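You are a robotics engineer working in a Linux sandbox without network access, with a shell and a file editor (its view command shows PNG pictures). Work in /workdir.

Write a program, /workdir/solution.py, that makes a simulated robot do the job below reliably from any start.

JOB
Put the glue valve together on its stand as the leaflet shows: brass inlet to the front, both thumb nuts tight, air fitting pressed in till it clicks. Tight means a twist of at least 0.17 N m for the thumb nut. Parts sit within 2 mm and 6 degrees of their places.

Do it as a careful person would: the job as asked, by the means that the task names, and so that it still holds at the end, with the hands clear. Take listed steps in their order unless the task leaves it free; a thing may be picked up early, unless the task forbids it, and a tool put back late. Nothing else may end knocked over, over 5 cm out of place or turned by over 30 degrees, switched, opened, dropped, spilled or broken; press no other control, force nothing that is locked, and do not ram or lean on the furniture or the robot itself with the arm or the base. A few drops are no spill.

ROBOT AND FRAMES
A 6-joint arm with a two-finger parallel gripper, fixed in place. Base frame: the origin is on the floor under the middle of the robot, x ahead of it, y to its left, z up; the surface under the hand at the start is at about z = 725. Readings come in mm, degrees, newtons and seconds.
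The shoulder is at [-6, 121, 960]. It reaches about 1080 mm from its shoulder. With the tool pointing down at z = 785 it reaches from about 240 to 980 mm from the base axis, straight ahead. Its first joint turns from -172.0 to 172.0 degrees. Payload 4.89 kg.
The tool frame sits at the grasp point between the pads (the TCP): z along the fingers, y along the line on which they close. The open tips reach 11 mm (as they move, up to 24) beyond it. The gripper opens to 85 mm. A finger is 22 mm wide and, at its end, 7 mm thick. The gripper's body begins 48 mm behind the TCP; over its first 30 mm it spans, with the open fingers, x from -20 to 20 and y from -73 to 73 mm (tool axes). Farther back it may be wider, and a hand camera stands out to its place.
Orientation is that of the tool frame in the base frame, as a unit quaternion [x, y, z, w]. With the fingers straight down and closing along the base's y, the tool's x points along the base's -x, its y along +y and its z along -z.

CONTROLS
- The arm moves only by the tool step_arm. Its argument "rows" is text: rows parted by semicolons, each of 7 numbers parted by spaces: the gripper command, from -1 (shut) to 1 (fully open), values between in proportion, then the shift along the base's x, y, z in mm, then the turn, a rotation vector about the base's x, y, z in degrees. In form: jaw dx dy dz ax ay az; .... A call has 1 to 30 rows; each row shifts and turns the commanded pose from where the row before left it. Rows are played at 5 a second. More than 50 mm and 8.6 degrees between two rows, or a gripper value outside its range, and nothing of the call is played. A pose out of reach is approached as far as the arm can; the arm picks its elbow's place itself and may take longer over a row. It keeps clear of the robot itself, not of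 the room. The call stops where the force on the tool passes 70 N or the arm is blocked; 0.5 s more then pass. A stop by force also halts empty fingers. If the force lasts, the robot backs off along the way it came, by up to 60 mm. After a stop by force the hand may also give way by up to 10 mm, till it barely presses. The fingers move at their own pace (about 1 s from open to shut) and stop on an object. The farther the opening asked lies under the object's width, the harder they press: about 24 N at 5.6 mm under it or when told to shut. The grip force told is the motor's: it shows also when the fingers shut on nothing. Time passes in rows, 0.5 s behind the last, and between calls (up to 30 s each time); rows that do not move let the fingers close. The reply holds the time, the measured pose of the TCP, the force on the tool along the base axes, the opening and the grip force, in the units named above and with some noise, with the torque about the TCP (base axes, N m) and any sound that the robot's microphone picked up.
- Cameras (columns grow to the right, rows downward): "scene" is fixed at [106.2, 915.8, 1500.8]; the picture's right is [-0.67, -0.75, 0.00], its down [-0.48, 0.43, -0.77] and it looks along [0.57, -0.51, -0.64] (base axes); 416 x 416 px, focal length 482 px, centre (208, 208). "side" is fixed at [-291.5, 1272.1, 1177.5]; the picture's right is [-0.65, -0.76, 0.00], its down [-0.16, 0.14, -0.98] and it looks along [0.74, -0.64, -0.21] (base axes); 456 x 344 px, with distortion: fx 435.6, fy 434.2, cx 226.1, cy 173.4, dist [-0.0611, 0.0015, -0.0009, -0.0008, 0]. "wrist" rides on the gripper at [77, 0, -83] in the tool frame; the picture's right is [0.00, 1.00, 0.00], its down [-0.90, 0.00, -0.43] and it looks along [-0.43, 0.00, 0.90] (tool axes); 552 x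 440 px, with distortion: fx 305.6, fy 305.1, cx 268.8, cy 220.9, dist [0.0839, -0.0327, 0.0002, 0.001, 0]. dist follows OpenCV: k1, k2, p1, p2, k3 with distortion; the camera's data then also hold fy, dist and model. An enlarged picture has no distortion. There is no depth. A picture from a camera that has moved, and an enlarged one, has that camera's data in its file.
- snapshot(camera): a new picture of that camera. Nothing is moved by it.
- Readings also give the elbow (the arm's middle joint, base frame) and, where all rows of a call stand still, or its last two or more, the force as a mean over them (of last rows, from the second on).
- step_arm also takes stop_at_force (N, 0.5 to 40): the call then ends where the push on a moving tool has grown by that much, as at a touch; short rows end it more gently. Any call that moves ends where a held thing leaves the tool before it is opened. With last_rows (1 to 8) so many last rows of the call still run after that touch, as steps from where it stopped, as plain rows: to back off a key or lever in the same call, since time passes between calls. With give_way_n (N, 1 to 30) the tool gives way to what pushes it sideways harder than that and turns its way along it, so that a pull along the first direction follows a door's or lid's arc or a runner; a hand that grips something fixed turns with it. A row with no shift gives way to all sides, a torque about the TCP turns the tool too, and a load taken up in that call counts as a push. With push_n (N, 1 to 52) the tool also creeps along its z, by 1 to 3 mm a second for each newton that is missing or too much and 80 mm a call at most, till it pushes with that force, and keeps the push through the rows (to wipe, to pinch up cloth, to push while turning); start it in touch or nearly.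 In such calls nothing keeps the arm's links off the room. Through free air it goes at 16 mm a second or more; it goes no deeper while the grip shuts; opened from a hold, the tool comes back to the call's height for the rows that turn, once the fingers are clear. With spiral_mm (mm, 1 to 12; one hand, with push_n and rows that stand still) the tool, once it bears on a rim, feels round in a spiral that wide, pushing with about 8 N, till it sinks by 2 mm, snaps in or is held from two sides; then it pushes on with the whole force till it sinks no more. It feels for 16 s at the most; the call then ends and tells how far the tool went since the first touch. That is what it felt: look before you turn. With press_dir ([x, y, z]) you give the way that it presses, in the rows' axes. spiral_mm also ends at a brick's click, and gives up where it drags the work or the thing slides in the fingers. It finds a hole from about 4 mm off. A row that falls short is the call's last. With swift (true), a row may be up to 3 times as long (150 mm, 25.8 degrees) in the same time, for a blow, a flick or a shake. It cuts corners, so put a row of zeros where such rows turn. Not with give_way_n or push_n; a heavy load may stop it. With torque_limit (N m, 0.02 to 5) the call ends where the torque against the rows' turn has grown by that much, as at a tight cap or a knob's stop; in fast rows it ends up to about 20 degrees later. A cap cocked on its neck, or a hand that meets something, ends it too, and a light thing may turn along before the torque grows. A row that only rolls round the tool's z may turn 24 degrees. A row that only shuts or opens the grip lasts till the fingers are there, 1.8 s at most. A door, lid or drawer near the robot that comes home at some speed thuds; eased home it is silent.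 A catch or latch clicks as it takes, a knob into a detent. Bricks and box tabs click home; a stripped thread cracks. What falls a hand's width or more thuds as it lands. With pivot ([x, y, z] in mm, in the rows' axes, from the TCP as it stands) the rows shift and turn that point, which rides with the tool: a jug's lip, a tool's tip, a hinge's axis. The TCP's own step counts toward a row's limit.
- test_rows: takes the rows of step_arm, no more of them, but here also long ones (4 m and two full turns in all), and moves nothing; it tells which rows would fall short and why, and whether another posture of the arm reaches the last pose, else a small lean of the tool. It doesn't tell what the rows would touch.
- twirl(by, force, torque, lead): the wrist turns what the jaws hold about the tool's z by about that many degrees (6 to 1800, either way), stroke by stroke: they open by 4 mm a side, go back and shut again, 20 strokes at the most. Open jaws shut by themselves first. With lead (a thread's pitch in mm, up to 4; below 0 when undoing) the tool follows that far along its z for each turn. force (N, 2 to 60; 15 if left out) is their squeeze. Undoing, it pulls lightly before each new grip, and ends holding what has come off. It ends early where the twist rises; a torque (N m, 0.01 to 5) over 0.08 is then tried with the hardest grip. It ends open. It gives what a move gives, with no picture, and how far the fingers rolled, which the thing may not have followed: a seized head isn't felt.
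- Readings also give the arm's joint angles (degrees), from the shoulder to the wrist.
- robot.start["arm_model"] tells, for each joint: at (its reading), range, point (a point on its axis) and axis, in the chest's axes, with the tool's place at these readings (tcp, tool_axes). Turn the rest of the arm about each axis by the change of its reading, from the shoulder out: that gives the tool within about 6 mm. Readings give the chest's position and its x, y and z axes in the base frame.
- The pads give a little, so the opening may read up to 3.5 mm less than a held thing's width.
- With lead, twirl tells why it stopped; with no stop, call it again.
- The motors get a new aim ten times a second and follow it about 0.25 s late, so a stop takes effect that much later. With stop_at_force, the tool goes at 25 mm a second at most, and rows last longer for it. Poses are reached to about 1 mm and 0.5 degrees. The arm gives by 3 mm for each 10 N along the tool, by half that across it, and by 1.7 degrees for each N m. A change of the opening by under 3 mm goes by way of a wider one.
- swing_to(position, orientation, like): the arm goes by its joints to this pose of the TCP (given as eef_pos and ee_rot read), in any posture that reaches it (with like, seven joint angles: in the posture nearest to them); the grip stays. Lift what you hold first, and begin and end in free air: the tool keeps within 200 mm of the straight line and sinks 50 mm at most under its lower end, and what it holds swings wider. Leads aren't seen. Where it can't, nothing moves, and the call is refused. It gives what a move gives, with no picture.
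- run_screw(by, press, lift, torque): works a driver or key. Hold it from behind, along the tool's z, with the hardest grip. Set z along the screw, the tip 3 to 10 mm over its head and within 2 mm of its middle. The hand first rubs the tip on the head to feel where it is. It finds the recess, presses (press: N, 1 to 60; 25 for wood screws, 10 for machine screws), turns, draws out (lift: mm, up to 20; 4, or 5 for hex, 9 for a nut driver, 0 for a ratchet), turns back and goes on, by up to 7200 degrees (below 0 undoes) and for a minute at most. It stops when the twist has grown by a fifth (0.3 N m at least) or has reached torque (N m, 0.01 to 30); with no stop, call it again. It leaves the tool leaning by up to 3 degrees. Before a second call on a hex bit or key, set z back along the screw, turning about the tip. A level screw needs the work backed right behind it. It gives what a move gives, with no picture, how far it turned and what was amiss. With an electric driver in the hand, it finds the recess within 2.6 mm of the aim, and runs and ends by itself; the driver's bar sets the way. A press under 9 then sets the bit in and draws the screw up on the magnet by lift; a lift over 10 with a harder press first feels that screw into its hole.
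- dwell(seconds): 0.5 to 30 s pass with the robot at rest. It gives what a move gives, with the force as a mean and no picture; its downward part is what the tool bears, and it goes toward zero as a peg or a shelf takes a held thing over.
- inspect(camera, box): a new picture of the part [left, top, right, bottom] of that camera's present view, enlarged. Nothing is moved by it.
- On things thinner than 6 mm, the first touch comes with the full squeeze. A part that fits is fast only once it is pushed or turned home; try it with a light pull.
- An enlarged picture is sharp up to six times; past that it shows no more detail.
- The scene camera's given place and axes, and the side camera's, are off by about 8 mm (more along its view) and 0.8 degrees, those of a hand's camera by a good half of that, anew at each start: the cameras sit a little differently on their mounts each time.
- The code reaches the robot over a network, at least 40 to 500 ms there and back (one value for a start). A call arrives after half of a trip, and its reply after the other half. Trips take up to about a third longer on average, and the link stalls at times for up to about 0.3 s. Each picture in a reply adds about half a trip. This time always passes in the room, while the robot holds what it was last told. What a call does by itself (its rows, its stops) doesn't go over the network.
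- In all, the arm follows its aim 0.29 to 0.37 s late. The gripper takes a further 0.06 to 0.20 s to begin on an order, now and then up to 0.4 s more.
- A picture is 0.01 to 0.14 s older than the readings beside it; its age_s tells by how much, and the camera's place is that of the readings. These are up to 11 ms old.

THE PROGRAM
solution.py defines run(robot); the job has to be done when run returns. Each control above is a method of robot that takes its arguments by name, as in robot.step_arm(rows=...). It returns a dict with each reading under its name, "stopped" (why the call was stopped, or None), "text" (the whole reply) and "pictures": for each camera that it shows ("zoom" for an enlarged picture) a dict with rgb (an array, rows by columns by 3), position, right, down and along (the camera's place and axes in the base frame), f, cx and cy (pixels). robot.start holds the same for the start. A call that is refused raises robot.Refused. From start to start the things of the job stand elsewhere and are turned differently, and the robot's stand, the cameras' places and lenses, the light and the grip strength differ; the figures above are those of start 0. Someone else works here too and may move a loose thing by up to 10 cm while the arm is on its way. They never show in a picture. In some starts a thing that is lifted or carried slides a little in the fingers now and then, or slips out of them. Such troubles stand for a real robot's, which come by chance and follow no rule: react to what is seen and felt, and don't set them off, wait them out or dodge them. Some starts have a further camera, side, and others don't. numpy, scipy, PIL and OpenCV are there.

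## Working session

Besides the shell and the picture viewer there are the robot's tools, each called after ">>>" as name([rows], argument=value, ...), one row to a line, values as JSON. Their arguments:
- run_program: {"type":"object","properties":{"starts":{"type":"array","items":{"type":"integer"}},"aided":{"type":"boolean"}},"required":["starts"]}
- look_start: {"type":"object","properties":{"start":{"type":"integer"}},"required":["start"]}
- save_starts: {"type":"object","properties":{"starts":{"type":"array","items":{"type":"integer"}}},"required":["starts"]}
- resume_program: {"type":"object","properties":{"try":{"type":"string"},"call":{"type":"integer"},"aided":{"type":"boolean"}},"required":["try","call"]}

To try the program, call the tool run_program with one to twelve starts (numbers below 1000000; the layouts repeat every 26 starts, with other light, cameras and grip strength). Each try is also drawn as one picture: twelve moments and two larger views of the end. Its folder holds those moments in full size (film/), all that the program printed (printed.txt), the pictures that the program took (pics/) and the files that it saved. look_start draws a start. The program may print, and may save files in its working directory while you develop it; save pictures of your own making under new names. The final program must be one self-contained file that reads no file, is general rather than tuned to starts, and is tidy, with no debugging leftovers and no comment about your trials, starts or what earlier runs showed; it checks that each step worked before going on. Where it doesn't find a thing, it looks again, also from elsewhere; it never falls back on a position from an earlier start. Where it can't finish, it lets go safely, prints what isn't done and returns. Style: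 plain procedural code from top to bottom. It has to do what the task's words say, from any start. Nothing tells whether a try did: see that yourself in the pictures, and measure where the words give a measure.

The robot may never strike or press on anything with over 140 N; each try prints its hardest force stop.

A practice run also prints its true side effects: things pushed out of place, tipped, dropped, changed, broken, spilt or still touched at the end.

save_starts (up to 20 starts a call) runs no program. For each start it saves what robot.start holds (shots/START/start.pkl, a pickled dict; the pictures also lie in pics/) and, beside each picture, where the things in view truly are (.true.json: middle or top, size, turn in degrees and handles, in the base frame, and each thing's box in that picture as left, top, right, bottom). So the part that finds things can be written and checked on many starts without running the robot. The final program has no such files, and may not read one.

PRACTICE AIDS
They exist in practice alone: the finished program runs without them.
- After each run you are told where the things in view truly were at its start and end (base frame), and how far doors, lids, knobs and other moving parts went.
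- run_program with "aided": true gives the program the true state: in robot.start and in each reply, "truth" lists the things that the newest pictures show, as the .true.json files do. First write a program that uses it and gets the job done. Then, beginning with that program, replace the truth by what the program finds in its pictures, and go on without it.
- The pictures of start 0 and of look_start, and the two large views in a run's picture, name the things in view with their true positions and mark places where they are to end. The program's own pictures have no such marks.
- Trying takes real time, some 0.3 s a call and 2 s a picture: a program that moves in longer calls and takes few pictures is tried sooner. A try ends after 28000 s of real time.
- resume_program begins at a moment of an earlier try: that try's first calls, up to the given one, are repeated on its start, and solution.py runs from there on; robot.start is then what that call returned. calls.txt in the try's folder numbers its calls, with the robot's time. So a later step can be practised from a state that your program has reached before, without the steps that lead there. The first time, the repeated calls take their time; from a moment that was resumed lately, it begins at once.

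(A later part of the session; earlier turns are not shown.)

```bash
cd /workdir; cat > show_starts.py <<'E'
import pickle,json,numpy as np
from PIL import Image
for s in range(26):
    st=pickle.load(open(f'shots/{s}/start.pkl','rb'))
    print(s,st['eef_pos'],st['ee_rot'],st['chest position'],st['joint angles'],list(st['pictures']), st['pictures']['wrist']['rgb'].shape, st['pictures']['wrist']['f'],st['pictures']['wrist']['position'])
    T={}
    for c in st['pictures']:
        for t in json.load(open(f'shots/{s}/pics/000_{c}.true.json'))['things']:
            T[(t['name'],tuple(t['centre']))]=t
    for t in T.values(): print('    ',t['name'],t['centre'],t['size'],t['yaw'],t['tilt'],{k:v for k,v in t.items() if k not in('name','centre','size','yaw','tilt','box')})
for cam in ('scene','wrist'):
  for k,rng in enumerate((range(0,9),range(9,18),range(18,26))):
    ims=[Image.fromarray(pickle.load(open(f'shots/{s}/start.pkl','rb'))['pictures'][cam]['rgb']) for s in rng]
    W=max(i.width for i in ims);H=max(i.height for i in ims)
    M=Image.new('RGB',(W*3,H*3))
    for i,im in enumerate(ims): M.paste(im,(i%3*W,i//3*H))
    M.save(f'pics/m_{cam}{k}.png')
E
python3 show_starts.py
```

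```text
0 [369.7, 323.1, 1015.4] [0.0, 1.0, 0.0, 0.0] [0.1, -0.2, 959.9] [28.8, -6.0, 0.0, 114.6, 108.6, 90.0, 28.8] ['scene', 'wrist', 'side'] (440, 552, 3) 305.6 [ 291.4  322.2 1098. ]
     seat plate [651.0, 517.0, 730.0] [74.0, 34.0, 10.0] 46.0 0 {'foot_top_z': [725.0, 735.0]}
     glue chamber [816.0, 680.0, 735.0] [74.0, 52.0, 20.0] 109.0 0 {'foot_top_z': [725.0, 745.0]}
     gland plate [744.0, 506.0, 730.0] [74.0, 34.0, 10.0] 89.0 0 {'foot_top_z': [725.0, 735.0]}
     air cylinder [543.0, 177.0, 736.0] [74.0, 34.0, 22.0] -99.0 0 {'foot_top_z': [725.0, 747.0]}
     cylinder cover [550.0, 462.0, 730.0] [74.0, 34.0, 10.0] 153.0 0 {'foot_top_z': [725.0, 735.0]}
     piston needle [775.0, 354.0, 734.0] [19.0, 19.0, 53.0] -109.0 90 {'foot_top_z': [725.0, 744.0]}
     thumb nut [638.0, 665.0, 733.0] [25.0, 25.0, 16.0] -37.0 0 {'foot_top_z': [725.0, 741.0]}
     thumb nut [475.0, 475.0, 733.0] [25.0, 25.0, 16.0] -33.0 0 {'foot_top_z': [725.0, 741.0]}
     air fitting [710.0, 250.0, 774.0] [16.0, 16.0, 36.0] 0.0 0 {'foot_top_z': [756.0, 792.0]}
1 [580.9, 176.0, 1069.5] [0.0, 1.0, 0.0, 0.0] [-0.0, 0.1, 960.2] [4.6, 6.4, 0.0, 94.0, 100.4, 90.0, 4.6] ['scene', 'wrist', 'side'] (440, 552, 3) 305.6 [ 502.1  177.4 1151.8]
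     seat plate [869.0, 263.0, 730.0] [74.0, 34.0, 10.0] 166.0 0 {'foot_top_z': [725.0, 735.0]}
     glue chamber [543.0, 370.0, 735.0] [74.0, 52.0, 20.0] 102.0 0 {'foot_top_z': [725.0, 745.0]}
     gland plate [795.0, 654.0, 730.0] [74.0, 34.0, 10.0] 65.0 0 {'foot_top_z': [725.0, 735.0]}
     air cylinder [851.0, 56.0, 736.0] [74.0, 34.0, 22.0] -44.0 0 {'foot_top_z': [725.0, 747.0]}
     cylinder cover [797.0, 413.0, 730.0] [74.0, 34.0, 10.0] -106.0 0 {'foot_top_z': [725.0, 735.0]}
     piston needle [897.0, 367.0, 734.0] [19.0, 19.0, 53.0] 71.0 90 {'foot_top_z': [725.0, 744.0]}
     thumb nut [609.0, 560.0, 733.0] [25.0, 25.0, 16.0] -164.0 0 {'foot_top_z': [725.0, 741.0]}
     thumb nut [692.0, 484.0, 733.0] [25.0, 25.0, 16.0] 156.0 0 {'foot_top_z': [725.0, 741.0]}
     air fitting [810.0, 150.0, 774.0] [16.0, 16.0, 36.0] 0.0 0 {'foot_top_z': [756.0, 792.0]}
2 [602.2, 138.3, 1036.3] [0.0, 1.0, 0.0, 0.0] [-0.0, -0.1, 960.1] [0.5, 8.8, 0.0, 96.2, 105.0, 90.0, 0.5] ['scene', 'wrist', 'side'] (440, 552, 3) 305.6 [ 526.9  140.4 1118.5]
     seat plate [596.0, 493.0, 730.0] [74.0, 34.0, 10.0] -20.0 0 {'foot_top_z': [725.0, 735.0]}
     glue chamber [766.0, 381.0, 735.0] [74.0, 52.0, 20.0] -150.0 0 {'foot_top_z': [725.0, 745.0]}
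     gland plate [645.0, 765.0, 730.0] [74.0, 34.0, 10.0] -30.0 0 {'foot_top_z': [725.0, 735.0]}
     air cylinder [552.0, 297.0, 736.0] [74.0, 34.0, 22.0] -68.0 0 {'foot_top_z': [725.0, 747.0]}
     cylinder cover [505.0, 167.0, 730.0] [74.0, 34.0, 10.0] 67.0 0 {'foot_top_z': [725.0, 735.0]}
     piston needle [590.0, 123.0, 734.0] [19.0, 19.0, 53.0] 30.0 90 {'foot_top_z': [725.0, 744.0]}
     thumb nut [592.0, 660.0, 733.0] [25.0, 25.0, 16.0] -4.0 0 {'foot_top_z': [725.0, 741.0]}
     thumb nut [527.0, 581.0, 733.0] [25.0, 25.0, 16.0] -135.0 0 {'foot_top_z': [725.0, 741.0]}
     air fitting [710.0, 250.0, 774.0] [16.0, 16.0, 36.0] 0.0 0 {'foot_top_z': [756.0, 792.0]}
3 [566.8, -11.8, 1088.8] [0.0, 1.0, 0.0, 0.0] [0.0, -0.3, 959.9] [-16.7, 0.1, 0.0, 97.9, 98.0, 90.0, -16.7] ['scene', 'wrist', 'side'] (440, 552, 3) 305.6 [ 491.7  -11.9 1171.4]
     seat plate [771.0, 408.0, 730.0] [74.0, 34.0, 10.0] 168.0 0 {'foot_top_z': [725.0, 735.0]}
     glue chamber [725.0, 584.0, 735.0] [74.0, 52.0, 20.0] 132.0 0 {'foot_top_z': [725.0, 745.0]}
     gland plate [516.0, 836.0, 730.0] [74.0, 34.0, 10.0] 112.0 0 {'foot_top_z': [725.0, 735.0]}
     air cylinder [752.0, 224.0, 736.0] [74.0, 34.0, 22.0] 23.0 0 {'foot_top_z': [725.0, 747.0]}
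     cylinder cover [424.0, 353.0, 730.0] [74.0, 34.0, 10.0] 86.0 0 {'foot_top_z': [725.0, 735.0]}
     piston needle [638.0, 214.0, 734.0] [19.0, 19.0, 53.0] 128.0 90 {'foot_top_z': [725.0, 744.0]}
     thumb nut [553.0, 757.0, 733.0] [25.0, 25.0, 16.0] 18.0 0 {'foot_top_z': [725.0, 741.0]}
     thumb nut [520.0, 571.0, 733.0] [25.0, 25.0, 16.0] 47.0 0 {'foot_top_z': [725.0, 741.0]}
     air fitting [710.0, 300.0, 774.0] [16.0, 16.0, 36.0] 0.0 0 {'foot_top_z': [756.0, 792.0]}
4 [330.6, 404.1, 1058.4] [0.0, 1.0, 0.0, 0.0] [-0.0, 0.1, 960.2] [40.2, -2.1, 0.0, 104.5, 102.4, 90.0, 40.1] ['scene', 'wrist', 'side'] (440, 552, 3) 305.6 [ 256.1  404.3 1140.7]
     seat plate [592.0, 549.0, 730.0] [74.0, 34.0, 10.0] 119.0 0 {'foot_top_z': [725.0, 735.0]}
     glue chamber [751.0, 674.0, 735.0] [74.0, 52.0, 20.0] 81.0 0 {'foot_top_z': [725.0, 745.0]}
     gland plate [727.0, 806.0, 730.0] [74.0, 34.0, 10.0] 0.0 0 {'foot_top_z': [725.0, 735.0]}
     air cylinder [762.0, 110.0, 736.0] [74.0, 34.0, 22.0] 170.0 0 {'foot_top_z': [725.0, 747.0]}
     cylinder cover [609.0, 431.0, 730.0] [74.0, 34.0, 10.0] -44.0 0 {'foot_top_z': [725.0, 735.0]}
     piston needle [832.0, 251.0, 734.0] [19.0, 19.0, 53.0] 45.0 90 {'foot_top_z': [725.0, 744.0]}
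     thumb nut [625.0, 676.0, 733.0] [25.0, 25.0, 16.0] 21.0 0 {'foot_top_z': [725.0, 741.0]}
     thumb nut [730.0, 543.0, 733.0] [25.0, 25.0, 16.0] -36.0 0 {'foot_top_z': [725.0, 741.0]}
     air fitting [810.0, 300.0, 774.0] [16.0, 16.0, 36.0] 0.0 0 {'foot_top_z': [756.0, 792.0]}
5 [439.9, 281.9, 1094.7] [0.0, 1.0, 0.0, 0.001] [0.0, -0.1, 959.9] [20.1, -4.9, 0.0, 101.7, 96.9, 90.0, 20.1] ['scene', 'wrist', 'side'] (440, 552, 3) 305.6 [ 362.1  284.  1177. ]
     seat plate [766.0, 567.0, 730.0] [74.0, 34.0, 10.0] -140.0 0 {'foot_top_z': [725.0, 735.0]}
     glue chamber [464.0, 695.0, 735.0] [74.0, 52.0, 20.0] -141.0 0 {'foot_top_z': [725.0, 745.0]}
     gland plate [631.0, 530.0, 730.0] [74.0, 34.0, 10.0] -59.0 0 {'foot_top_z': [725.0, 735.0]}
     air cylinder [742.0, 179.0, 736.0] [74.0, 34.0, 22.0] -20.0 0 {'foot_top_z': [725.0, 747.0]}
     cylinder cover [580.0, 397.0, 730.0] [74.0, 34.0, 10.0] -1.0 0 {'foot_top_z': [725.0, 735.0]}
     piston needle [502.0, 167.0, 734.0] [19.0, 19.0, 53.0] -157.0 90 {'foot_top_z': [725.0, 744.0]}
     thumb nut [587.0, 757.0, 733.0] [25.0, 25.0, 16.0] -84.0 0 {'foot_top_z': [725.0, 741.0]}
     thumb nut [729.0, 664.0, 733.0] [25.0, 25.0, 16.0] 44.0 0 {'foot_top_z': [725.0, 741.0]}
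     air fitting [760.0, 300.0, 774.0] [16.0, 16.0, 36.0] 0.0 0 {'foot_top_z': [756.0, 792.0]}
6 [550.2, 105.1, 1092.5] [0.0, 1.0, 0.0, 0.0] [-0.0, 0.1, 960.0] [-3.4, -0.7, 0.0, 98.1, 97.4, 90.0, -3.4] ['scene', 'wrist', 'side'] (440, 552, 3) 305.6 [ 471.9  106.2 1174.8]
     seat plate [627.0, 711.0, 730.0] [74.0, 34.0, 10.0] -49.0 0 {'foot_top_z': [725.0, 735.0]}
     glue chamber [505.0, 423.0, 735.0] [74.0, 52.0, 20.0] -94.0 0 {'foot_top_z': [725.0, 745.0]}
     gland plate [707.0, 526.0, 730.0] [74.0, 34.0, 10.0] 178.0 0 {'foot_top_z': [725.0, 735.0]}
     air cylinder [632.0, 110.0, 736.0] [74.0, 34.0, 22.0] 151.0 0 {'foot_top_z': [725.0, 747.0]}
     cylinder cover [537.0, 300.0, 730.0] [74.0, 34.0, 10.0] -52.0 0 {'foot_top_z': [725.0, 735.0]}
     piston needle [615.0, 361.0, 734.0] [19.0, 19.0, 53.0] -163.0 90 {'foot_top_z': [725.0, 744.0]}
     thumb nut [660.0, 599.0, 733.0] [25.0, 25.0, 16.0] 6.0 0 {'foot_top_z': [725.0, 741.0]}
     thumb nut [483.0, 553.0, 733.0] [25.0, 25.0, 16.0] -119.0 0 {'foot_top_z': [725.0, 741.0]}
     air fitting [710.0, 200.0, 774.0] [16.0, 16.0, 36.0] 0.0 0 {'foot_top_z': [756.0, 792.0]}
7 [614.5, 6.3, 1117.9] [0.0, 1.0, 0.0, 0.0] [0.1, -0.0, 960.0] [-13.3, 6.3, 0.0, 87.0, 93.3, 90.0, -13.3] ['scene', 'wrist', 'side'] (440, 552, 3) 305.6 [ 537.     7.9 1200.5]
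     seat plate [547.0, 302.0, 730.0] [74.0, 34.0, 10.0] -3.0 0 {'foot_top_z': [725.0, 735.0]}
     glue chamber [799.0, 751.0, 735.0] [74.0, 52.0, 20.0] 173.0 0 {'foot_top_z': [725.0, 745.0]}
     gland plate [793.0, 584.0, 730.0] [74.0, 34.0, 10.0] 53.0 0 {'foot_top_z': [725.0, 735.0]}
     air cylinder [829.0, 283.0, 736.0] [74.0, 34.0, 22.0] 91.0 0 {'foot_top_z': [725.0, 747.0]}
     cylinder cover [592.0, 433.0, 730.0] [74.0, 34.0, 10.0] -139.0 0 {'foot_top_z': [725.0, 735.0]}
     piston needle [821.0, 496.0, 734.0] [19.0, 19.0, 53.0] 166.0 90 {'foot_top_z': [725.0, 744.0]}
     thumb nut [599.0, 662.0, 733.0] [25.0, 25.0, 16.0] -3.0 0 {'foot_top_z': [725.0, 741.0]}
     thumb nut [663.0, 617.0, 733.0] [25.0, 25.0, 16.0] -146.0 0 {'foot_top_z': [725.0, 741.0]}
     air fitting [760.0, 300.0, 774.0] [16.0, 16.0, 36.0] 0.0 0 {'foot_top_z': [756.0, 792.0]}
8 [551.3, -102.3, 1119.3] [0.0, 1.0, 0.0, 0.0] [0.1, 0.2, 960.1] [-27.3, -1.1, 0.0, 94.5, 93.5, 90.0, -27.3] ['scene', 'wrist', 'side'] (440, 552, 3) 305.6 [ 476.2 -101.3 1201.5]
     seat plate [596.0, 313.0, 730.0] [74.0, 34.0, 10.0] 30.0 0 {'foot_top_z': [725.0, 735.0]}
     glue chamber [581.0, 547.0, 735.0] [74.0, 52.0, 20.0] -88.0 0 {'foot_top_z': [725.0, 745.0]}
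     gland plate [620.0, 402.0, 730.0] [74.0, 34.0, 10.0] 173.0 0 {'foot_top_z': [725.0, 735.0]}
     air cylinder [756.0, 107.0, 736.0] [74.0, 34.0, 22.0] -30.0 0 {'foot_top_z': [725.0, 747.0]}
     cylinder cover [481.0, 137.0, 730.0] [74.0, 34.0, 10.0] 165.0 0 {'foot_top_z': [725.0, 735.0]}
     piston needle [934.0, 68.0, 734.0] [19.0, 19.0, 53.0] 168.0 90 {'foot_top_z': [725.0, 744.0]}
     thumb nut [657.0, 642.0, 733.0] [25.0, 25.0, 16.0] 95.0 0 {'foot_top_z': [725.0, 741.0]}
     thumb nut [509.0, 436.0, 733.0] [25.0, 25.0, 16.0] 12.0 0 {'foot_top_z': [725.0, 741.0]}
     air fitting [760.0, 200.0, 774.0] [16.0, 16.0, 36.0] 0.0 0 {'foot_top_z': [756.0, 792.0]}
9 [559.7, 33.2, 1088.9] [0.0, 1.0, 0.0, 0.001] [-0.1, 0.1, 960.0] [-11.7, -0.8, 0.0, 98.7, 98.0, 90.0, -11.7] ['scene', 'wrist', 'side'] (440, 552, 3) 305.6 [ 483.    35.5 1171.2]
     seat plate [554.0, 184.0, 730.0] [74.0, 34.0, 10.0] 162.0 0 {'foot_top_z': [725.0, 735.0]}
     glue chamber [714.0, 561.0, 735.0] [74.0, 52.0, 20.0] 165.0 0 {'foot_top_z': [725.0, 745.0]}
     gland plate [613.0, 407.0, 730.0] [74.0, 34.0, 10.0] -92.0 0 {'foot_top_z': [725.0, 735.0]}
     air cylinder [509.0, -32.0, 736.0] [74.0, 34.0, 22.0] 105.0 0 {'foot_top_z': [725.0, 747.0]}
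     cylinder cover [773.0, 160.0, 730.0] [74.0, 34.0, 10.0] 82.0 0 {'foot_top_z': [725.0, 735.0]}
     piston needle [631.0, -13.0, 734.0] [19.0, 19.0, 53.0] 70.0 90 {'foot_top_z': [725.0, 744.0]}
     thumb nut [622.0, 585.0, 733.0] [25.0, 25.0, 16.0] 11.0 0 {'foot_top_z': [725.0, 741.0]}
     thumb nut [539.0, 512.0, 733.0] [25.0, 25.0, 16.0] 14.0 0 {'foot_top_z': [725.0, 741.0]}
     air fitting [710.0, 150.0, 774.0] [16.0, 16.0, 36.0] 0.0 0 {'foot_top_z': [756.0, 792.0]}
10 [578.3, -182.7, 1052.2] [0.0, 1.0, 0.0, 0.0] [-0.1, 0.1, 959.9] [-33.5, 6.9, 0.0, 96.0, 102.9, 90.0, -33.5] ['scene', 'wrist', 'side'] (440, 552, 3) 305.6 [ 502.6 -181.1 1134.8]
     seat plate [829.0, 394.0, 730.0] [74.0, 34.0, 10.0] -13.0 0 {'foot_top_z': [725.0, 735.0]}
     glue chamber [921.0, 537.0, 735.0] [74.0, 52.0, 20.0] 57.0 0 {'foot_top_z': [725.0, 745.0]}
     gland plate [534.0, 430.0, 730.0] [74.0, 34.0, 10.0] 72.0 0 {'foot_top_z': [725.0, 735.0]}
     air cylinder [666.0, -74.0, 736.0] [74.0, 34.0, 22.0] -31.0 0 {'foot_top_z': [725.0, 747.0]}
     cylinder cover [655.0, 106.0, 730.0] [74.0, 34.0, 10.0] 80.0 0 {'foot_top_z': [725.0, 735.0]}
     piston needle [793.0, 323.0, 734.0] [19.0, 19.0, 53.0] -6.0 72 {'foot_top_z': [716.0, 751.0]}
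     thumb nut [744.0, 530.0, 733.0] [25.0, 25.0, 16.0] 36.0 0 {'foot_top_z': [725.0, 741.0]}
     thumb nut [821.0, 481.0, 733.0] [25.0, 25.0, 16.0] 3.0 0 {'foot_top_z': [725.0, 741.0]}
     air fitting [860.0, 100.0, 774.0] [16.0, 16.0, 36.0] 0.0 0 {'foot_top_z': [756.0, 792.0]}
11 [225.7, 579.8, 1069.5] [0.0, 1.0, 0.0, 0.0] [-0.1, -0.0, 960.1] [61.2, 13.7, 0.0, 85.3, 99.0, 90.0, 61.2] ['scene', 'wrist', 'side'] (440, 552, 3) 305.6 [ 146.7  581.1 1151.8]
     seat plate [603.0, 407.0, 730.0] [74.0, 34.0, 10.0] 139.0 0 {'foot_top_z': [725.0, 735.0]}
     glue chamber [579.0, 732.0, 735.0] [74.0, 52.0, 20.0] -88.0 0 {'foot_top_z': [725.0, 745.0]}
     gland plate [844.0, 385.0, 730.0] [74.0, 34.0, 10.0] 97.0 0 {'foot_top_z': [725.0, 735.0]}
     air cylinder [657.0, 272.0, 736.0] [74.0, 34.0, 22.0] -43.0 0 {'foot_top_z': [725.0, 747.0]}
     cylinder cover [777.0, 145.0, 730.0] [74.0, 34.0, 10.0] -34.0 0 {'foot_top_z': [725.0, 735.0]}
     piston needle [859.0, 21.0, 734.0] [19.0, 19.0, 53.0] -35.0 90 {'foot_top_z': [725.0, 744.0]}
     thumb nut [826.0, 531.0, 733.0] [25.0, 25.0, 16.0] -12.0 0 {'foot_top_z': [725.0, 741.0]}
     thumb nut [788.0, 472.0, 733.0] [25.0, 25.0, 16.0] -17.0 0 {'foot_top_z': [725.0, 741.0]}
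     air fitting [810.0, 250.0, 774.0] [16.0, 16.0, 36.0] 0.0 0 {'foot_top_z': [756.0, 792.0]}
12 [510.3, -132.9, 1036.2] [0.0, 1.0, 0.0, 0.0] [-0.1, 0.1, 960.0] [-33.0, -3.7, 0.0, 109.4, 105.7, 90.0, -33.0] ['scene', 'wrist', 'side'] (440, 552, 3) 305.6 [ 434.9 -131.3 1118.7]
     seat plate [653.0, 313.0, 730.0] [74.0, 34.0, 10.0] -61.0 0 {'foot_top_z': [725.0, 735.0]}
     glue chamber [739.0, 488.0, 735.0] [74.0, 52.0, 20.0] -2.0 0 {'foot_top_z': [725.0, 745.0]}
     gland plate [752.0, 626.0, 730.0] [74.0, 34.0, 10.0] -178.0 0 {'foot_top_z': [725.0, 735.0]}
     air cylinder [862.0, 285.0, 736.0] [74.0, 34.0, 22.0] -59.0 0 {'foot_top_z': [725.0, 747.0]}
     cylinder cover [619.0, 192.0, 730.0] [74.0, 34.0, 10.0] 172.0 0 {'foot_top_z': [725.0, 735.0]}
     piston needle [824.0, 126.0, 734.0] [19.0, 19.0, 53.0] 32.0 90 {'foot_top_z': [725.0, 744.0]}
     thumb nut [587.0, 634.0, 733.0] [25.0, 25.0, 16.0] 92.0 0 {'foot_top_z': [725.0, 741.0]}
     thumb nut [669.0, 577.0, 733.0] [25.0, 25.0, 16.0] 49.0 0 {'foot_top_z': [725.0, 741.0]}
     air fitting [810.0, 200.0, 774.0] [16.0, 16.0, 36.0] 0.0 0 {'foot_top_z': [756.0, 792.0]}
13 [559.3, -38.2, 1110.6] [0.0, 1.0, 0.0, 0.0] [-0.1, 0.1, 959.9] [-19.9, -1.1, 0.0, 95.8, 94.7, 90.0, -19.9] ['scene', 'wrist', 'side'] (440, 552, 3) 305.6 [ 484.1  -38.  1193. ]
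     seat plate [638.0, 264.0, 730.0] [74.0, 34.0, 10.0] -24.0 0 {'foot_top_z': [725.0, 735.0]}
     glue chamber [914.0, 429.0, 735.0] [74.0, 52.0, 20.0] 117.0 0 {'foot_top_z': [725.0, 745.0]}
     gland plate [653.0, 386.0, 730.0] [74.0, 34.0, 10.0] 141.0 0 {'foot_top_z': [725.0, 735.0]}
     air cylinder [873.0, 42.0, 736.0] [74.0, 34.0, 22.0] -63.0 0 {'foot_top_z': [725.0, 747.0]}
     cylinder cover [521.0, 235.0, 730.0] [74.0, 34.0, 10.0] 150.0 0 {'foot_top_z': [725.0, 735.0]}
     piston needle [948.0, 322.0, 735.0] [19.0, 19.0, 53.0] 178.0 90 {'foot_top_z': [724.0, 745.0]}
     thumb nut [663.0, 611.0, 733.0] [25.0, 25.0, 16.0] -29.0 0 {'foot_top_z': [725.0, 741.0]}
     thumb nut [725.0, 447.0, 733.0] [25.0, 25.0, 16.0] 110.0 0 {'foot_top_z': [725.0, 741.0]}
     air fitting [860.0, 200.0, 774.0] [16.0, 16.0, 36.0] 0.0 0 {'foot_top_z': [756.0, 792.0]}
14 [387.9, 363.1, 1109.4] [0.0, 1.0, 0.0, 0.0] [-0.0, -0.1, 960.0] [32.0, -2.7, 0.0, 97.6, 94.8, 90.0, 32.0] ['scene', 'wrist', 'side'] (440, 552, 3) 305.6 [ 309.3  362.2 1192.1]
     seat plate [523.0, 482.0, 730.0] [74.0, 34.0, 10.0] -138.0 0 {'foot_top_z': [725.0, 735.0]}
     glue chamber [749.0, 576.0, 735.0] [74.0, 52.0, 20.0] -113.0 0 {'foot_top_z': [725.0, 745.0]}
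     gland plate [671.0, 559.0, 730.0] [74.0, 34.0, 10.0] -94.0 0 {'foot_top_z': [725.0, 735.0]}
     air cylinder [441.0, 356.0, 736.0] [74.0, 34.0, 22.0] -8.0 0 {'foot_top_z': [725.0, 747.0]}
     cylinder cover [781.0, 272.0, 730.0] [74.0, 34.0, 10.0] -29.0 0 {'foot_top_z': [725.0, 735.0]}
     piston needle [781.0, 142.0, 734.0] [19.0, 19.0, 53.0] -72.0 90 {'foot_top_z': [725.0, 744.0]}
     thumb nut [592.0, 633.0, 733.0] [25.0, 25.0, 16.0] -38.0 0 {'foot_top_z': [725.0, 741.0]}
     thumb nut [541.0, 590.0, 733.0] [25.0, 25.0, 16.0] -33.0 0 {'foot_top_z': [725.0, 741.0]}
     air fitting [710.0, 200.0, 774.0] [16.0, 16.0, 36.0] 0.0 0 {'foot_top_z': [756.0, 792.0]}
15 [304.5, 537.1, 1109.9] [0.0, 1.0, 0.0, 0.0] [-0.1, -0.1, 960.0] [52.4, 11.3, 0.0, 82.3, 93.6, 90.0, 52.4] ['scene', 'wrist', 'side'] (440, 552, 3) 305.6 [ 225.6  535.9 1192.4]
     seat plate [774.0, 441.0, 730.0] [74.0, 34.0, 10.0] 102.0 0 {'foot_top_z': [725.0, 735.0]}
     glue chamber [567.0, 344.0, 735.0] [74.0, 52.0, 20.0] -129.0 0 {'foot_top_z': [725.0, 745.0]}
     gland plate [657.0, 690.0, 730.0] [74.0, 34.0, 10.0] 106.0 0 {'foot_top_z': [725.0, 735.0]}
     air cylinder [619.0, 220.0, 736.0] [74.0, 34.0, 22.0] -178.0 0 {'foot_top_z': [725.0, 747.0]}
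     cylinder cover [801.0, 279.0, 730.0] [74.0, 34.0, 10.0] -77.0 0 {'foot_top_z': [725.0, 735.0]}
     piston needle [615.0, 141.0, 734.0] [19.0, 19.0, 53.0] 170.0 90 {'foot_top_z': [725.0, 744.0]}
     thumb nut [587.0, 484.0, 733.0] [25.0, 25.0, 16.0] -28.0 0 {'foot_top_z': [725.0, 741.0]}
     thumb nut [655.0, 474.0, 733.0] [25.0, 25.0, 16.0] 75.0 0 {'foot_top_z': [725.0, 741.0]}
     air fitting [760.0, 150.0, 774.0] [16.0, 16.0, 36.0] 0.0 0 {'foot_top_z': [756.0, 792.0]}
16 [492.1, -153.9, 1037.2] [0.0, 1.0, 0.0, 0.0] [-0.1, -0.1, 959.9] [-36.6, -5.3, 0.0, 110.7, 105.4, 90.0, -36.6] ['scene', 'wrist', 'side'] (440, 552, 3) 305.6 [ 415.4 -151.9 1118.9]
     seat plate [526.0, 325.0, 730.0] [74.0, 34.0, 10.0] -27.0 0 {'foot_top_z': [725.0, 735.0]}
     glue chamber [660.0, 419.0, 735.0] [74.0, 52.0, 20.0] -115.0 0 {'foot_top_z': [725.0, 745.0]}
     gland plate [717.0, 593.0, 730.0] [74.0, 34.0, 10.0] 123.0 0 {'foot_top_z': [725.0, 735.0]}
     air cylinder [572.0, 142.0, 736.0] [74.0, 34.0, 22.0] -114.0 0 {'foot_top_z': [725.0, 747.0]}
     cylinder cover [651.0, 1.0, 730.0] [74.0, 34.0, 10.0] -114.0 0 {'foot_top_z': [725.0, 735.0]}
     piston needle [729.0, 51.0, 734.0] [19.0, 19.0, 53.0] -63.0 90 {'foot_top_z': [725.0, 744.0]}
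     thumb nut [577.0, 622.0, 733.0] [25.0, 25.0, 16.0] 7.0 0 {'foot_top_z': [725.0, 741.0]}
     thumb nut [576.0, 460.0, 733.0] [25.0, 25.0, 16.0] 47.0 0 {'foot_top_z': [725.0, 741.0]}
     air fitting [710.0, 150.0, 774.0] [16.0, 16.0, 36.0] 0.0 0 {'foot_top_z': [756.0, 792.0]}
17 [328.9, 490.4, 1078.0] [0.0, 1.0, 0.0, 0.0] [-0.0, -0.1, 960.0] [47.4, 7.6, 0.0, 91.4, 99.0, 90.0, 47.4] ['scene', 'wrist', 'side'] (440, 552, 3) 305.6 [ 254.7  490.3 1160.4]
     seat plate [658.0, 322.0, 730.0] [74.0, 34.0, 10.0] -85.0 0 {'foot_top_z': [725.0, 735.0]}
     glue chamber [918.0, 376.0, 735.0] [74.0, 52.0, 20.0] 137.0 0 {'foot_top_z': [725.0, 745.0]}
     gland plate [666.0, 499.0, 730.0] [74.0, 34.0, 10.0] 41.0 0 {'foot_top_z': [725.0, 735.0]}
     air cylinder [921.0, 186.0, 736.0] [74.0, 34.0, 22.0] 50.0 0 {'foot_top_z': [725.0, 747.0]}
     cylinder cover [708.0, 155.0, 730.0] [74.0, 34.0, 10.0] 167.0 0 {'foot_top_z': [725.0, 735.0]}
     piston needle [816.0, 468.0, 751.0] [19.0, 19.0, 53.0] 158.0 180 {'foot_top_z': [725.0, 778.0]}
     thumb nut [893.0, 618.0, 733.0] [25.0, 25.0, 16.0] 177.0 0 {'foot_top_z': [725.0, 741.0]}
     thumb nut [679.0, 580.0, 733.0] [25.0, 25.0, 16.0] 122.0 0 {'foot_top_z': [725.0, 741.0]}
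     air fitting [860.0, 250.0, 774.0] [16.0, 16.0, 36.0] 0.0 0 {'foot_top_z': [756.0, 792.0]}
18 [568.2, -57.0, 1107.0] [0.0, 1.0, 0.0, 0.0] [0.2, -0.0, 960.0] [-21.6, 0.4, 0.0, 94.8, 95.3, 90.0, -21.6] ['scene', 'wrist', 'side'] (440, 552, 3) 305.6 [ 492.7  -55.6 1189.4]
     seat plate [796.0, 389.0, 730.0] [74.0, 34.0, 10.0] 80.0 0 {'foot_top_z': [725.0, 735.0]}
     glue chamber [466.0, 431.0, 735.0] [74.0, 52.0, 20.0] -99.0 0 {'foot_top_z': [725.0, 745.0]}
     gland plate [747.0, 553.0, 730.0] [74.0, 34.0, 10.0] -47.0 0 {'foot_top_z': [725.0, 735.0]}
     air cylinder [757.0, 285.0, 736.0] [74.0, 34.0, 22.0] -71.0 0 {'foot_top_z': [725.0, 747.0]}
     cylinder cover [429.0, 159.0, 730.0] [74.0, 34.0, 10.0] -132.0 0 {'foot_top_z': [725.0, 735.0]}
     piston needle [552.0, 337.0, 734.0] [19.0, 19.0, 53.0] -20.0 90 {'foot_top_z': [725.0, 744.0]}
     thumb nut [671.0, 614.0, 733.0] [25.0, 25.0, 16.0] 7.0 0 {'foot_top_z': [725.0, 741.0]}
     thumb nut [591.0, 487.0, 733.0] [25.0, 25.0, 16.0] -25.0 0 {'foot_top_z': [725.0, 741.0]}
     air fitting [710.0, 200.0, 774.0] [16.0, 16.0, 36.0] 0.0 0 {'foot_top_z': [756.0, 792.0]}
19 [246.7, 370.6, 1076.0] [-0.001, 1.0, 0.0, 0.0] [0.0, -0.1, 960.1] [44.4, -12.9, 0.0, 111.2, 98.2, 90.0, 44.4] ['scene', 'wrist', 'side'] (440, 552, 3) 305.6 [ 169.6  368.7 1158.6]
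     seat plate [825.0, 326.0, 730.0] [74.0, 34.0, 10.0] -3.0 0 {'foot_top_z': [725.0, 735.0]}
     glue chamber [857.0, 660.0, 735.0] [74.0, 52.0, 20.0] 141.0 0 {'foot_top_z': [725.0, 745.0]}
     gland plate [751.0, 562.0, 730.0] [74.0, 34.0, 10.0] -32.0 0 {'foot_top_z': [725.0, 735.0]}
     air cylinder [568.0, 215.0, 736.0] [74.0, 34.0, 22.0] 67.0 0 {'foot_top_z': [725.0, 747.0]}
     cylinder cover [562.0, 419.0, 730.0] [74.0, 34.0, 10.0] -72.0 0 {'foot_top_z': [725.0, 735.0]}
     piston needle [671.0, 338.0, 740.0] [19.0, 19.0, 53.0] 112.0 90 {'foot_top_z': [731.0, 750.0]}
     thumb nut [553.0, 625.0, 733.0] [25.0, 25.0, 16.0] -11.0 0 {'foot_top_z': [725.0, 741.0]}
     thumb nut [675.0, 635.0, 733.0] [25.0, 25.0, 16.0] -30.0 0 {'foot_top_z': [725.0, 741.0]}
     air fitting [760.0, 250.0, 774.0] [16.0, 16.0, 36.0] 0.0 0 {'foot_top_z': [756.0, 792.0]}
20 [274.0, 352.4, 1061.1] [0.0, 1.0, 0.0, -0.001] [0.1, 0.1, 960.1] [39.7, -13.0, 0.0, 113.4, 100.4, 90.0, 39.7] ['scene', 'wrist', 'side'] (440, 552, 3) 305.6 [ 196.5  350.4 1143.6]
     seat plate [526.0, 450.0, 730.0] [74.0, 34.0, 10.0] 49.0 0 {'foot_top_z': [725.0, 735.0]}
     glue chamber [716.0, 613.0, 735.0] [74.0, 52.0, 20.0] -74.0 0 {'foot_top_z': [725.0, 745.0]}
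     gland plate [723.0, 361.0, 730.0] [74.0, 34.0, 10.0] 72.0 0 {'foot_top_z': [725.0, 735.0]}
     air cylinder [717.0, 7.0, 736.0] [74.0, 34.0, 22.0] -33.0 0 {'foot_top_z': [725.0, 747.0]}
     cylinder cover [595.0, 244.0, 730.0] [74.0, 34.0, 10.0] -84.0 0 {'foot_top_z': [725.0, 735.0]}
     piston needle [513.0, 252.0, 734.0] [19.0, 19.0, 53.0] -123.0 90 {'foot_top_z': [725.0, 744.0]}
     thumb nut [699.0, 514.0, 733.0] [25.0, 25.0, 16.0] -64.0 0 {'foot_top_z': [725.0, 741.0]}
     thumb nut [678.0, 432.0, 733.0] [25.0, 25.0, 16.0] 1.0 0 {'foot_top_z': [725.0, 741.0]}
     air fitting [760.0, 100.0, 774.0] [16.0, 16.0, 36.0] 0.0 0 {'foot_top_z': [756.0, 792.0]}
21 [592.9, 5.3, 1108.4] [0.0, 1.0, 0.0, 0.0] [-0.0, 0.1, 960.0] [-14.0, 3.4, 0.0, 91.6, 95.0, 90.0, -14.0] ['scene', 'wrist', 'side'] (440, 552, 3) 305.6 [ 514.5    6.2 1190.9]
     seat plate [537.0, 658.0, 730.0] [74.0, 34.0, 10.0] 42.0 0 {'foot_top_z': [725.0, 735.0]}
     glue chamber [656.0, 429.0, 735.0] [74.0, 52.0, 20.0] 81.0 0 {'foot_top_z': [725.0, 745.0]}
     gland plate [789.0, 406.0, 730.0] [74.0, 34.0, 10.0] -50.0 0 {'foot_top_z': [725.0, 735.0]}
     air cylinder [818.0, 49.0, 736.0] [74.0, 34.0, 22.0] 135.0 0 {'foot_top_z': [725.0, 747.0]}
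     cylinder cover [543.0, 423.0, 730.0] [74.0, 34.0, 10.0] -93.0 0 {'foot_top_z': [725.0, 735.0]}
     piston needle [579.0, 203.0, 734.0] [19.0, 19.0, 53.0] -172.0 90 {'foot_top_z': [725.0, 744.0]}
     thumb nut [736.0, 551.0, 733.0] [25.0, 25.0, 16.0] 40.0 0 {'foot_top_z': [725.0, 741.0]}
     thumb nut [529.0, 549.0, 733.0] [25.0, 25.0, 16.0] 18.0 0 {'foot_top_z': [725.0, 741.0]}
     air fitting [760.0, 200.0, 774.0] [16.0, 16.0, 36.0] 0.0 0 {'foot_top_z': [756.0, 792.0]}
22 [332.7, 450.8, 1031.0] [-0.001, 1.0, 0.0, 0.0] [-0.1, 0.0, 960.1] [44.1, 4.5, 0.0, 101.9, 106.4, 90.0, 44.0] ['scene', 'wrist', 'side'] (440, 552, 3) 305.6 [ 254.2  448.5 1113.2]
     seat plate [651.0, 214.0, 730.0] [74.0, 34.0, 10.0] 82.0 0 {'foot_top_z': [725.0, 735.0]}
     glue chamber [924.0, 469.0, 735.0] [74.0, 52.0, 20.0] -90.0 0 {'foot_top_z': [725.0, 745.0]}
     gland plate [779.0, 458.0, 730.0] [74.0, 34.0, 10.0] 20.0 0 {'foot_top_z': [725.0, 735.0]}
     air cylinder [913.0, -34.0, 736.0] [74.0, 34.0, 22.0] 94.0 0 {'foot_top_z': [725.0, 747.0]}
     cylinder cover [699.0, 19.0, 730.0] [74.0, 34.0, 10.0] 163.0 0 {'foot_top_z': [725.0, 735.0]}
     piston needle [790.0, 223.0, 740.0] [19.0, 19.0, 53.0] 167.0 90 {'foot_top_z': [731.0, 750.0]}
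     thumb nut [698.0, 539.0, 733.0] [25.0, 25.0, 16.0] 118.0 0 {'foot_top_z': [725.0, 741.0]}
     thumb nut [840.0, 383.0, 733.0] [25.0, 25.0, 16.0] -138.0 0 {'foot_top_z': [725.0, 741.0]}
     air fitting [860.0, 100.0, 774.0] [16.0, 16.0, 36.0] 0.0 0 {'foot_top_z': [756.0, 792.0]}
23 [545.3, 128.7, 1022.1] [0.0, 1.0, 0.0, 0.0] [0.2, 0.1, 960.2] [-0.6, 1.5, 0.0, 106.5, 108.0, 90.0, -0.6] ['scene', 'wrist', 'side'] (440, 552, 3) 305.6 [ 466.4  127.2 1104.4]
     seat plate [646.0, 341.0, 730.0] [74.0, 34.0, 10.0] 150.0 0 {'foot_top_z': [725.0, 735.0]}
     glue chamber [784.0, 666.0, 735.0] [74.0, 52.0, 20.0] 26.0 0 {'foot_top_z': [725.0, 745.0]}
     gland plate [564.0, 673.0, 730.0] [74.0, 34.0, 10.0] 131.0 0 {'foot_top_z': [725.0, 735.0]}
     air cylinder [846.0, 322.0, 736.0] [74.0, 34.0, 22.0] -93.0 0 {'foot_top_z': [725.0, 747.0]}
     cylinder cover [728.0, 80.0, 730.0] [74.0, 34.0, 10.0] 142.0 0 {'foot_top_z': [725.0, 735.0]}
     piston needle [727.0, 159.0, 734.0] [19.0, 19.0, 53.0] 115.0 90 {'foot_top_z': [725.0, 744.0]}
     thumb nut [796.0, 584.0, 733.0] [25.0, 25.0, 16.0] -21.0 0 {'foot_top_z': [725.0, 741.0]}
     thumb nut [571.0, 496.0, 733.0] [25.0, 25.0, 16.0] -36.0 0 {'foot_top_z': [725.0, 741.0]}
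     air fitting [810.0, 250.0, 774.0] [16.0, 16.0, 36.0] 0.0 0 {'foot_top_z': [756.0, 792.0]}
24 [190.8, 404.3, 1022.8] [0.0, 1.0, 0.0, 0.0] [0.1, -0.0, 960.2] [53.7, -9.7, 0.0, 116.7, 106.9, 90.0, 53.7] ['scene', 'wrist', 'side'] (440, 552, 3) 305.6 [ 113.1  405.9 1105.4]
     seat plate [678.0, 690.0, 730.0] [74.0, 34.0, 10.0] -19.0 0 {'foot_top_z': [725.0, 735.0]}
     glue chamber [792.0, 403.0, 735.0] [74.0, 52.0, 20.0] -48.0 0 {'foot_top_z': [725.0, 745.0]}
     gland plate [727.0, 182.0, 730.0] [74.0, 34.0, 10.0] 41.0 0 {'foot_top_z': [725.0, 735.0]}
     air cylinder [995.0, 19.0, 736.0] [74.0, 34.0, 22.0] 176.0 0 {'foot_top_z': [725.0, 747.0]}
     cylinder cover [751.0, 63.0, 730.0] [74.0, 34.0, 10.0] -22.0 0 {'foot_top_z': [725.0, 735.0]}
     piston needle [883.0, 60.0, 734.0] [19.0, 19.0, 53.0] -31.0 90 {'foot_top_z': [725.0, 744.0]}
     thumb nut [622.0, 507.0, 733.0] [25.0, 25.0, 16.0] 7.0 0 {'foot_top_z': [725.0, 741.0]}
     thumb nut [755.0, 520.0, 733.0] [25.0, 25.0, 16.0] -140.0 0 {'foot_top_z': [725.0, 741.0]}
     air fitting [860.0, 150.0, 774.0] [16.0, 16.0, 36.0] 0.0 0 {'foot_top_z': [756.0, 792.0]}
25 [483.8, -85.5, 1015.3] [-0.001, 1.0, -0.001, 0.0] [0.1, 0.0, 960.1] [-29.4, -8.3, 0.0, 116.6, 108.4, 90.0, -29.6] ['scene', 'wrist', 'side'] (440, 552, 3) 305.6 [ 407.9  -86.1 1097.8]
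     seat plate [552.0, 189.0, 730.0] [74.0, 34.0, 10.0] -56.0 0 {'foot_top_z': [725.0, 735.0]}
     glue chamber [741.0, 624.0, 735.0] [74.0, 52.0, 20.0] 113.0 0 {'foot_top_z': [725.0, 745.0]}
     gland plate [627.0, 366.0, 730.0] [74.0, 34.0, 10.0] 177.0 0 {'foot_top_z': [725.0, 735.0]}
     air cylinder [777.0, 2.0, 736.0] [74.0, 34.0, 22.0] -112.0 0 {'foot_top_z': [725.0, 747.0]}
     cylinder cover [952.0, 19.0, 730.0] [74.0, 34.0, 10.0] -177.0 0 {'foot_top_z': [725.0, 735.0]}
     piston needle [881.0, 194.0, 734.0] [19.0, 19.0, 53.0] 33.0 90 {'foot_top_z': [725.0, 744.0]}
     thumb nut [737.0, 521.0, 733.0] [25.0, 25.0, 16.0] -33.0 0 {'foot_top_z': [725.0, 741.0]}
     thumb nut [772.0, 335.0, 733.0] [25.0, 25.0, 16.0] 77.0 0 {'foot_top_z': [725.0, 741.0]}
     air fitting [810.0, 100.0, 774.0] [16.0, 16.0, 36.0] 0.0 0 {'foot_top_z': [756.0, 792.0]}
```

View /workdir/pics/m_scene0.png

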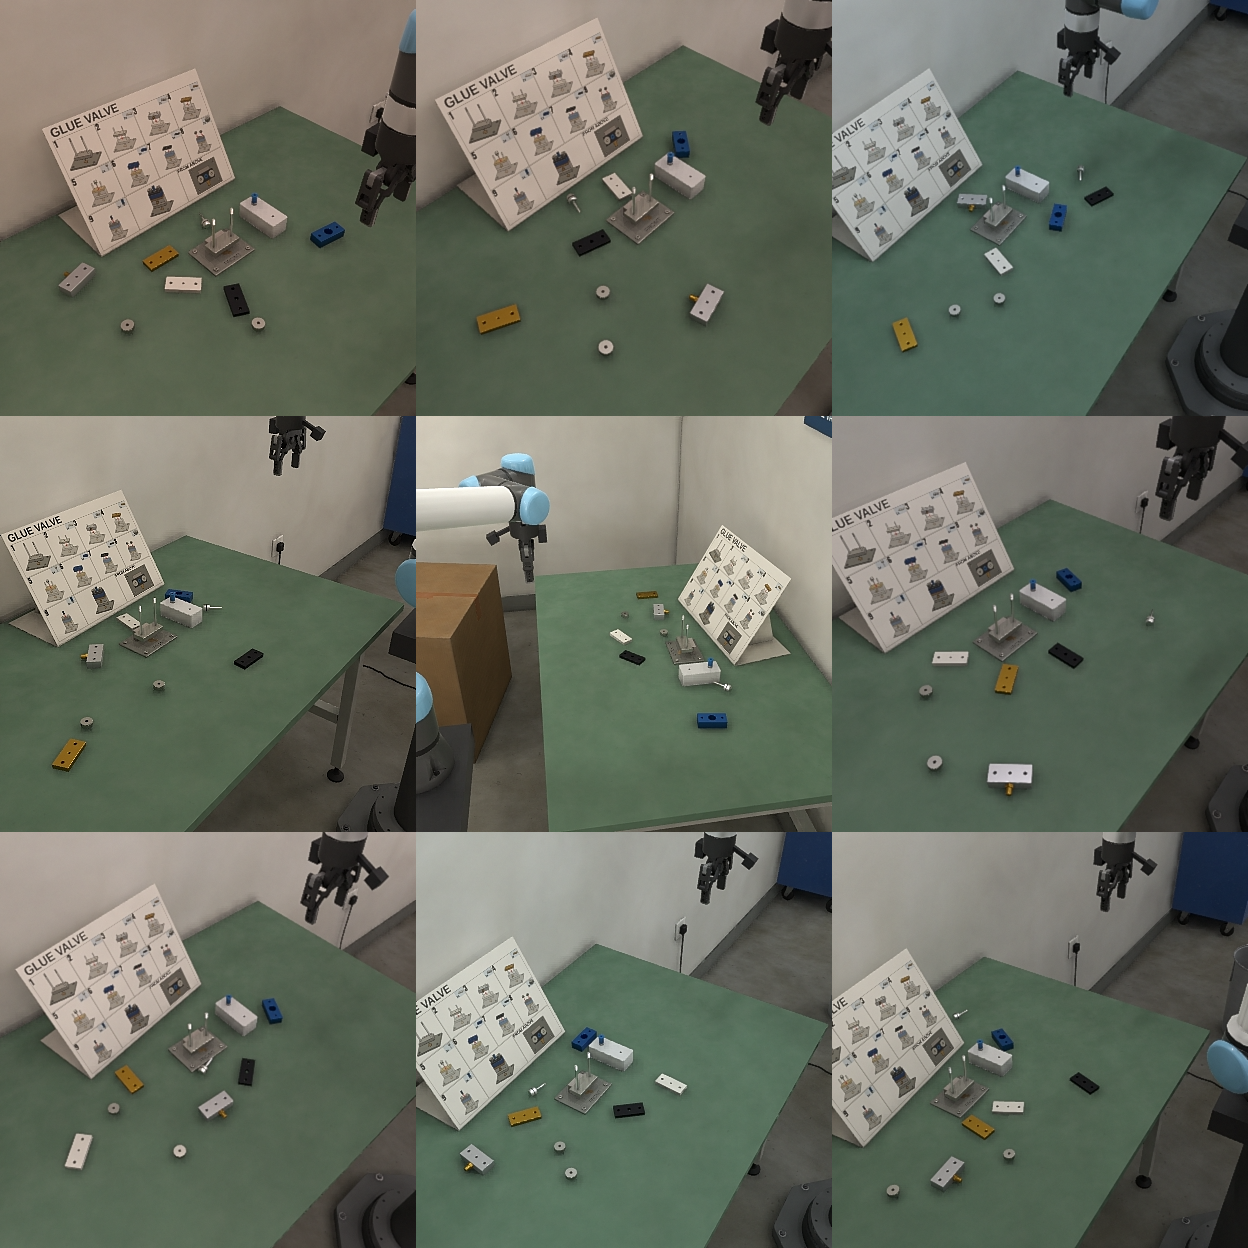

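View /workdir/pics/m_scene1.png

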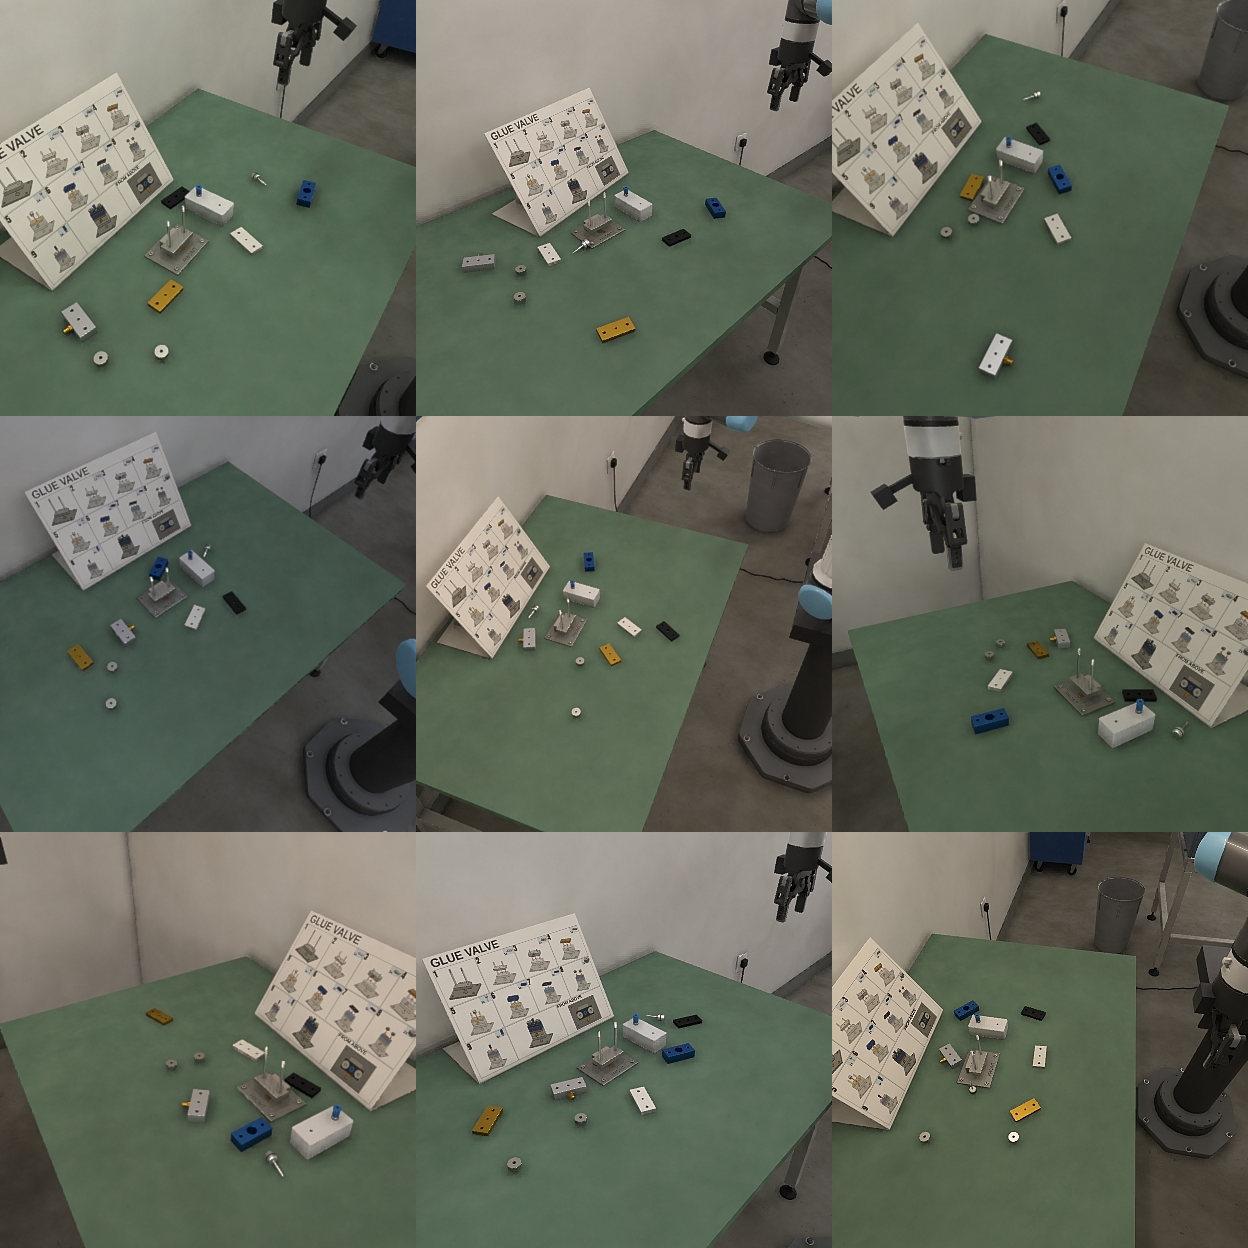

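```bash
cd /workdir; cat > solution.py <<'E'
import numpy as np, pickle
from scipy.spatial.transform import Rotation as Rot
from PIL import Image
def run(robot):
    S={'p':np.array(robot.start['eef_pos']),'R':Rot.from_quat(robot.start['ee_rot'])}
    def go(p,R,jaw=1):
        p=np.array(p,float)
        d=p-S['p']; rv=np.degrees((R*S['R'].inv()).as_rotvec())
        n=int(max(np.linalg.norm(d)/40,np.linalg.norm(rv)/8))+1
        r=robot.step_arm(rows=';'.join([' '.join(f'{v:.3f}' for v in [jaw,*(d/n),*(rv/n)])]*n))
        S['p']=p;S['R']=R
        print(r['text'],list(r['pictures']),list(r.keys()))
        return r
    def save(name,r,c):
        Image.fromarray(r['pictures'][c]['rgb']).save(name+'.png')
        pickle.dump(r,open(name+'.pkl','wb'))
        print(name,r['text'],{k:(v.shape if k=='rgb' else v) for k,v in r['pictures'][c].items()})
    print(robot.start.get('truth'))
    D=Rot.from_quat([0,1,0,0])
    save('leaf_scene',robot.inspect(camera='scene',box=[40,60,240,260]),'zoom')
    go([600,370,950],Rot.from_rotvec([0,-np.radians(35),0])*D)
    save('leaf',robot.snapshot(camera='wrist'),'wrist')
    for i,b in enumerate([[100,60,280,220],[260,60,440,220],[100,190,280,350],[260,190,440,350]]):
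        save(f'leaf{i}',robot.inspect(camera='wrist',box=b),'zoom')
    go([660,330,860],D)
    save('stand',robot.snapshot(camera='wrist'),'wrist')
    save('stand_z',robot.inspect(camera='wrist',box=[230,130,410,310]),'zoom')
    save('stand_side',robot.inspect(camera='side',box=[215,180,290,245]),'zoom')
    save('stand_scene',robot.inspect(camera='scene',box=[185,185,290,280]),'zoom')
E
```

```text
(no output)
```

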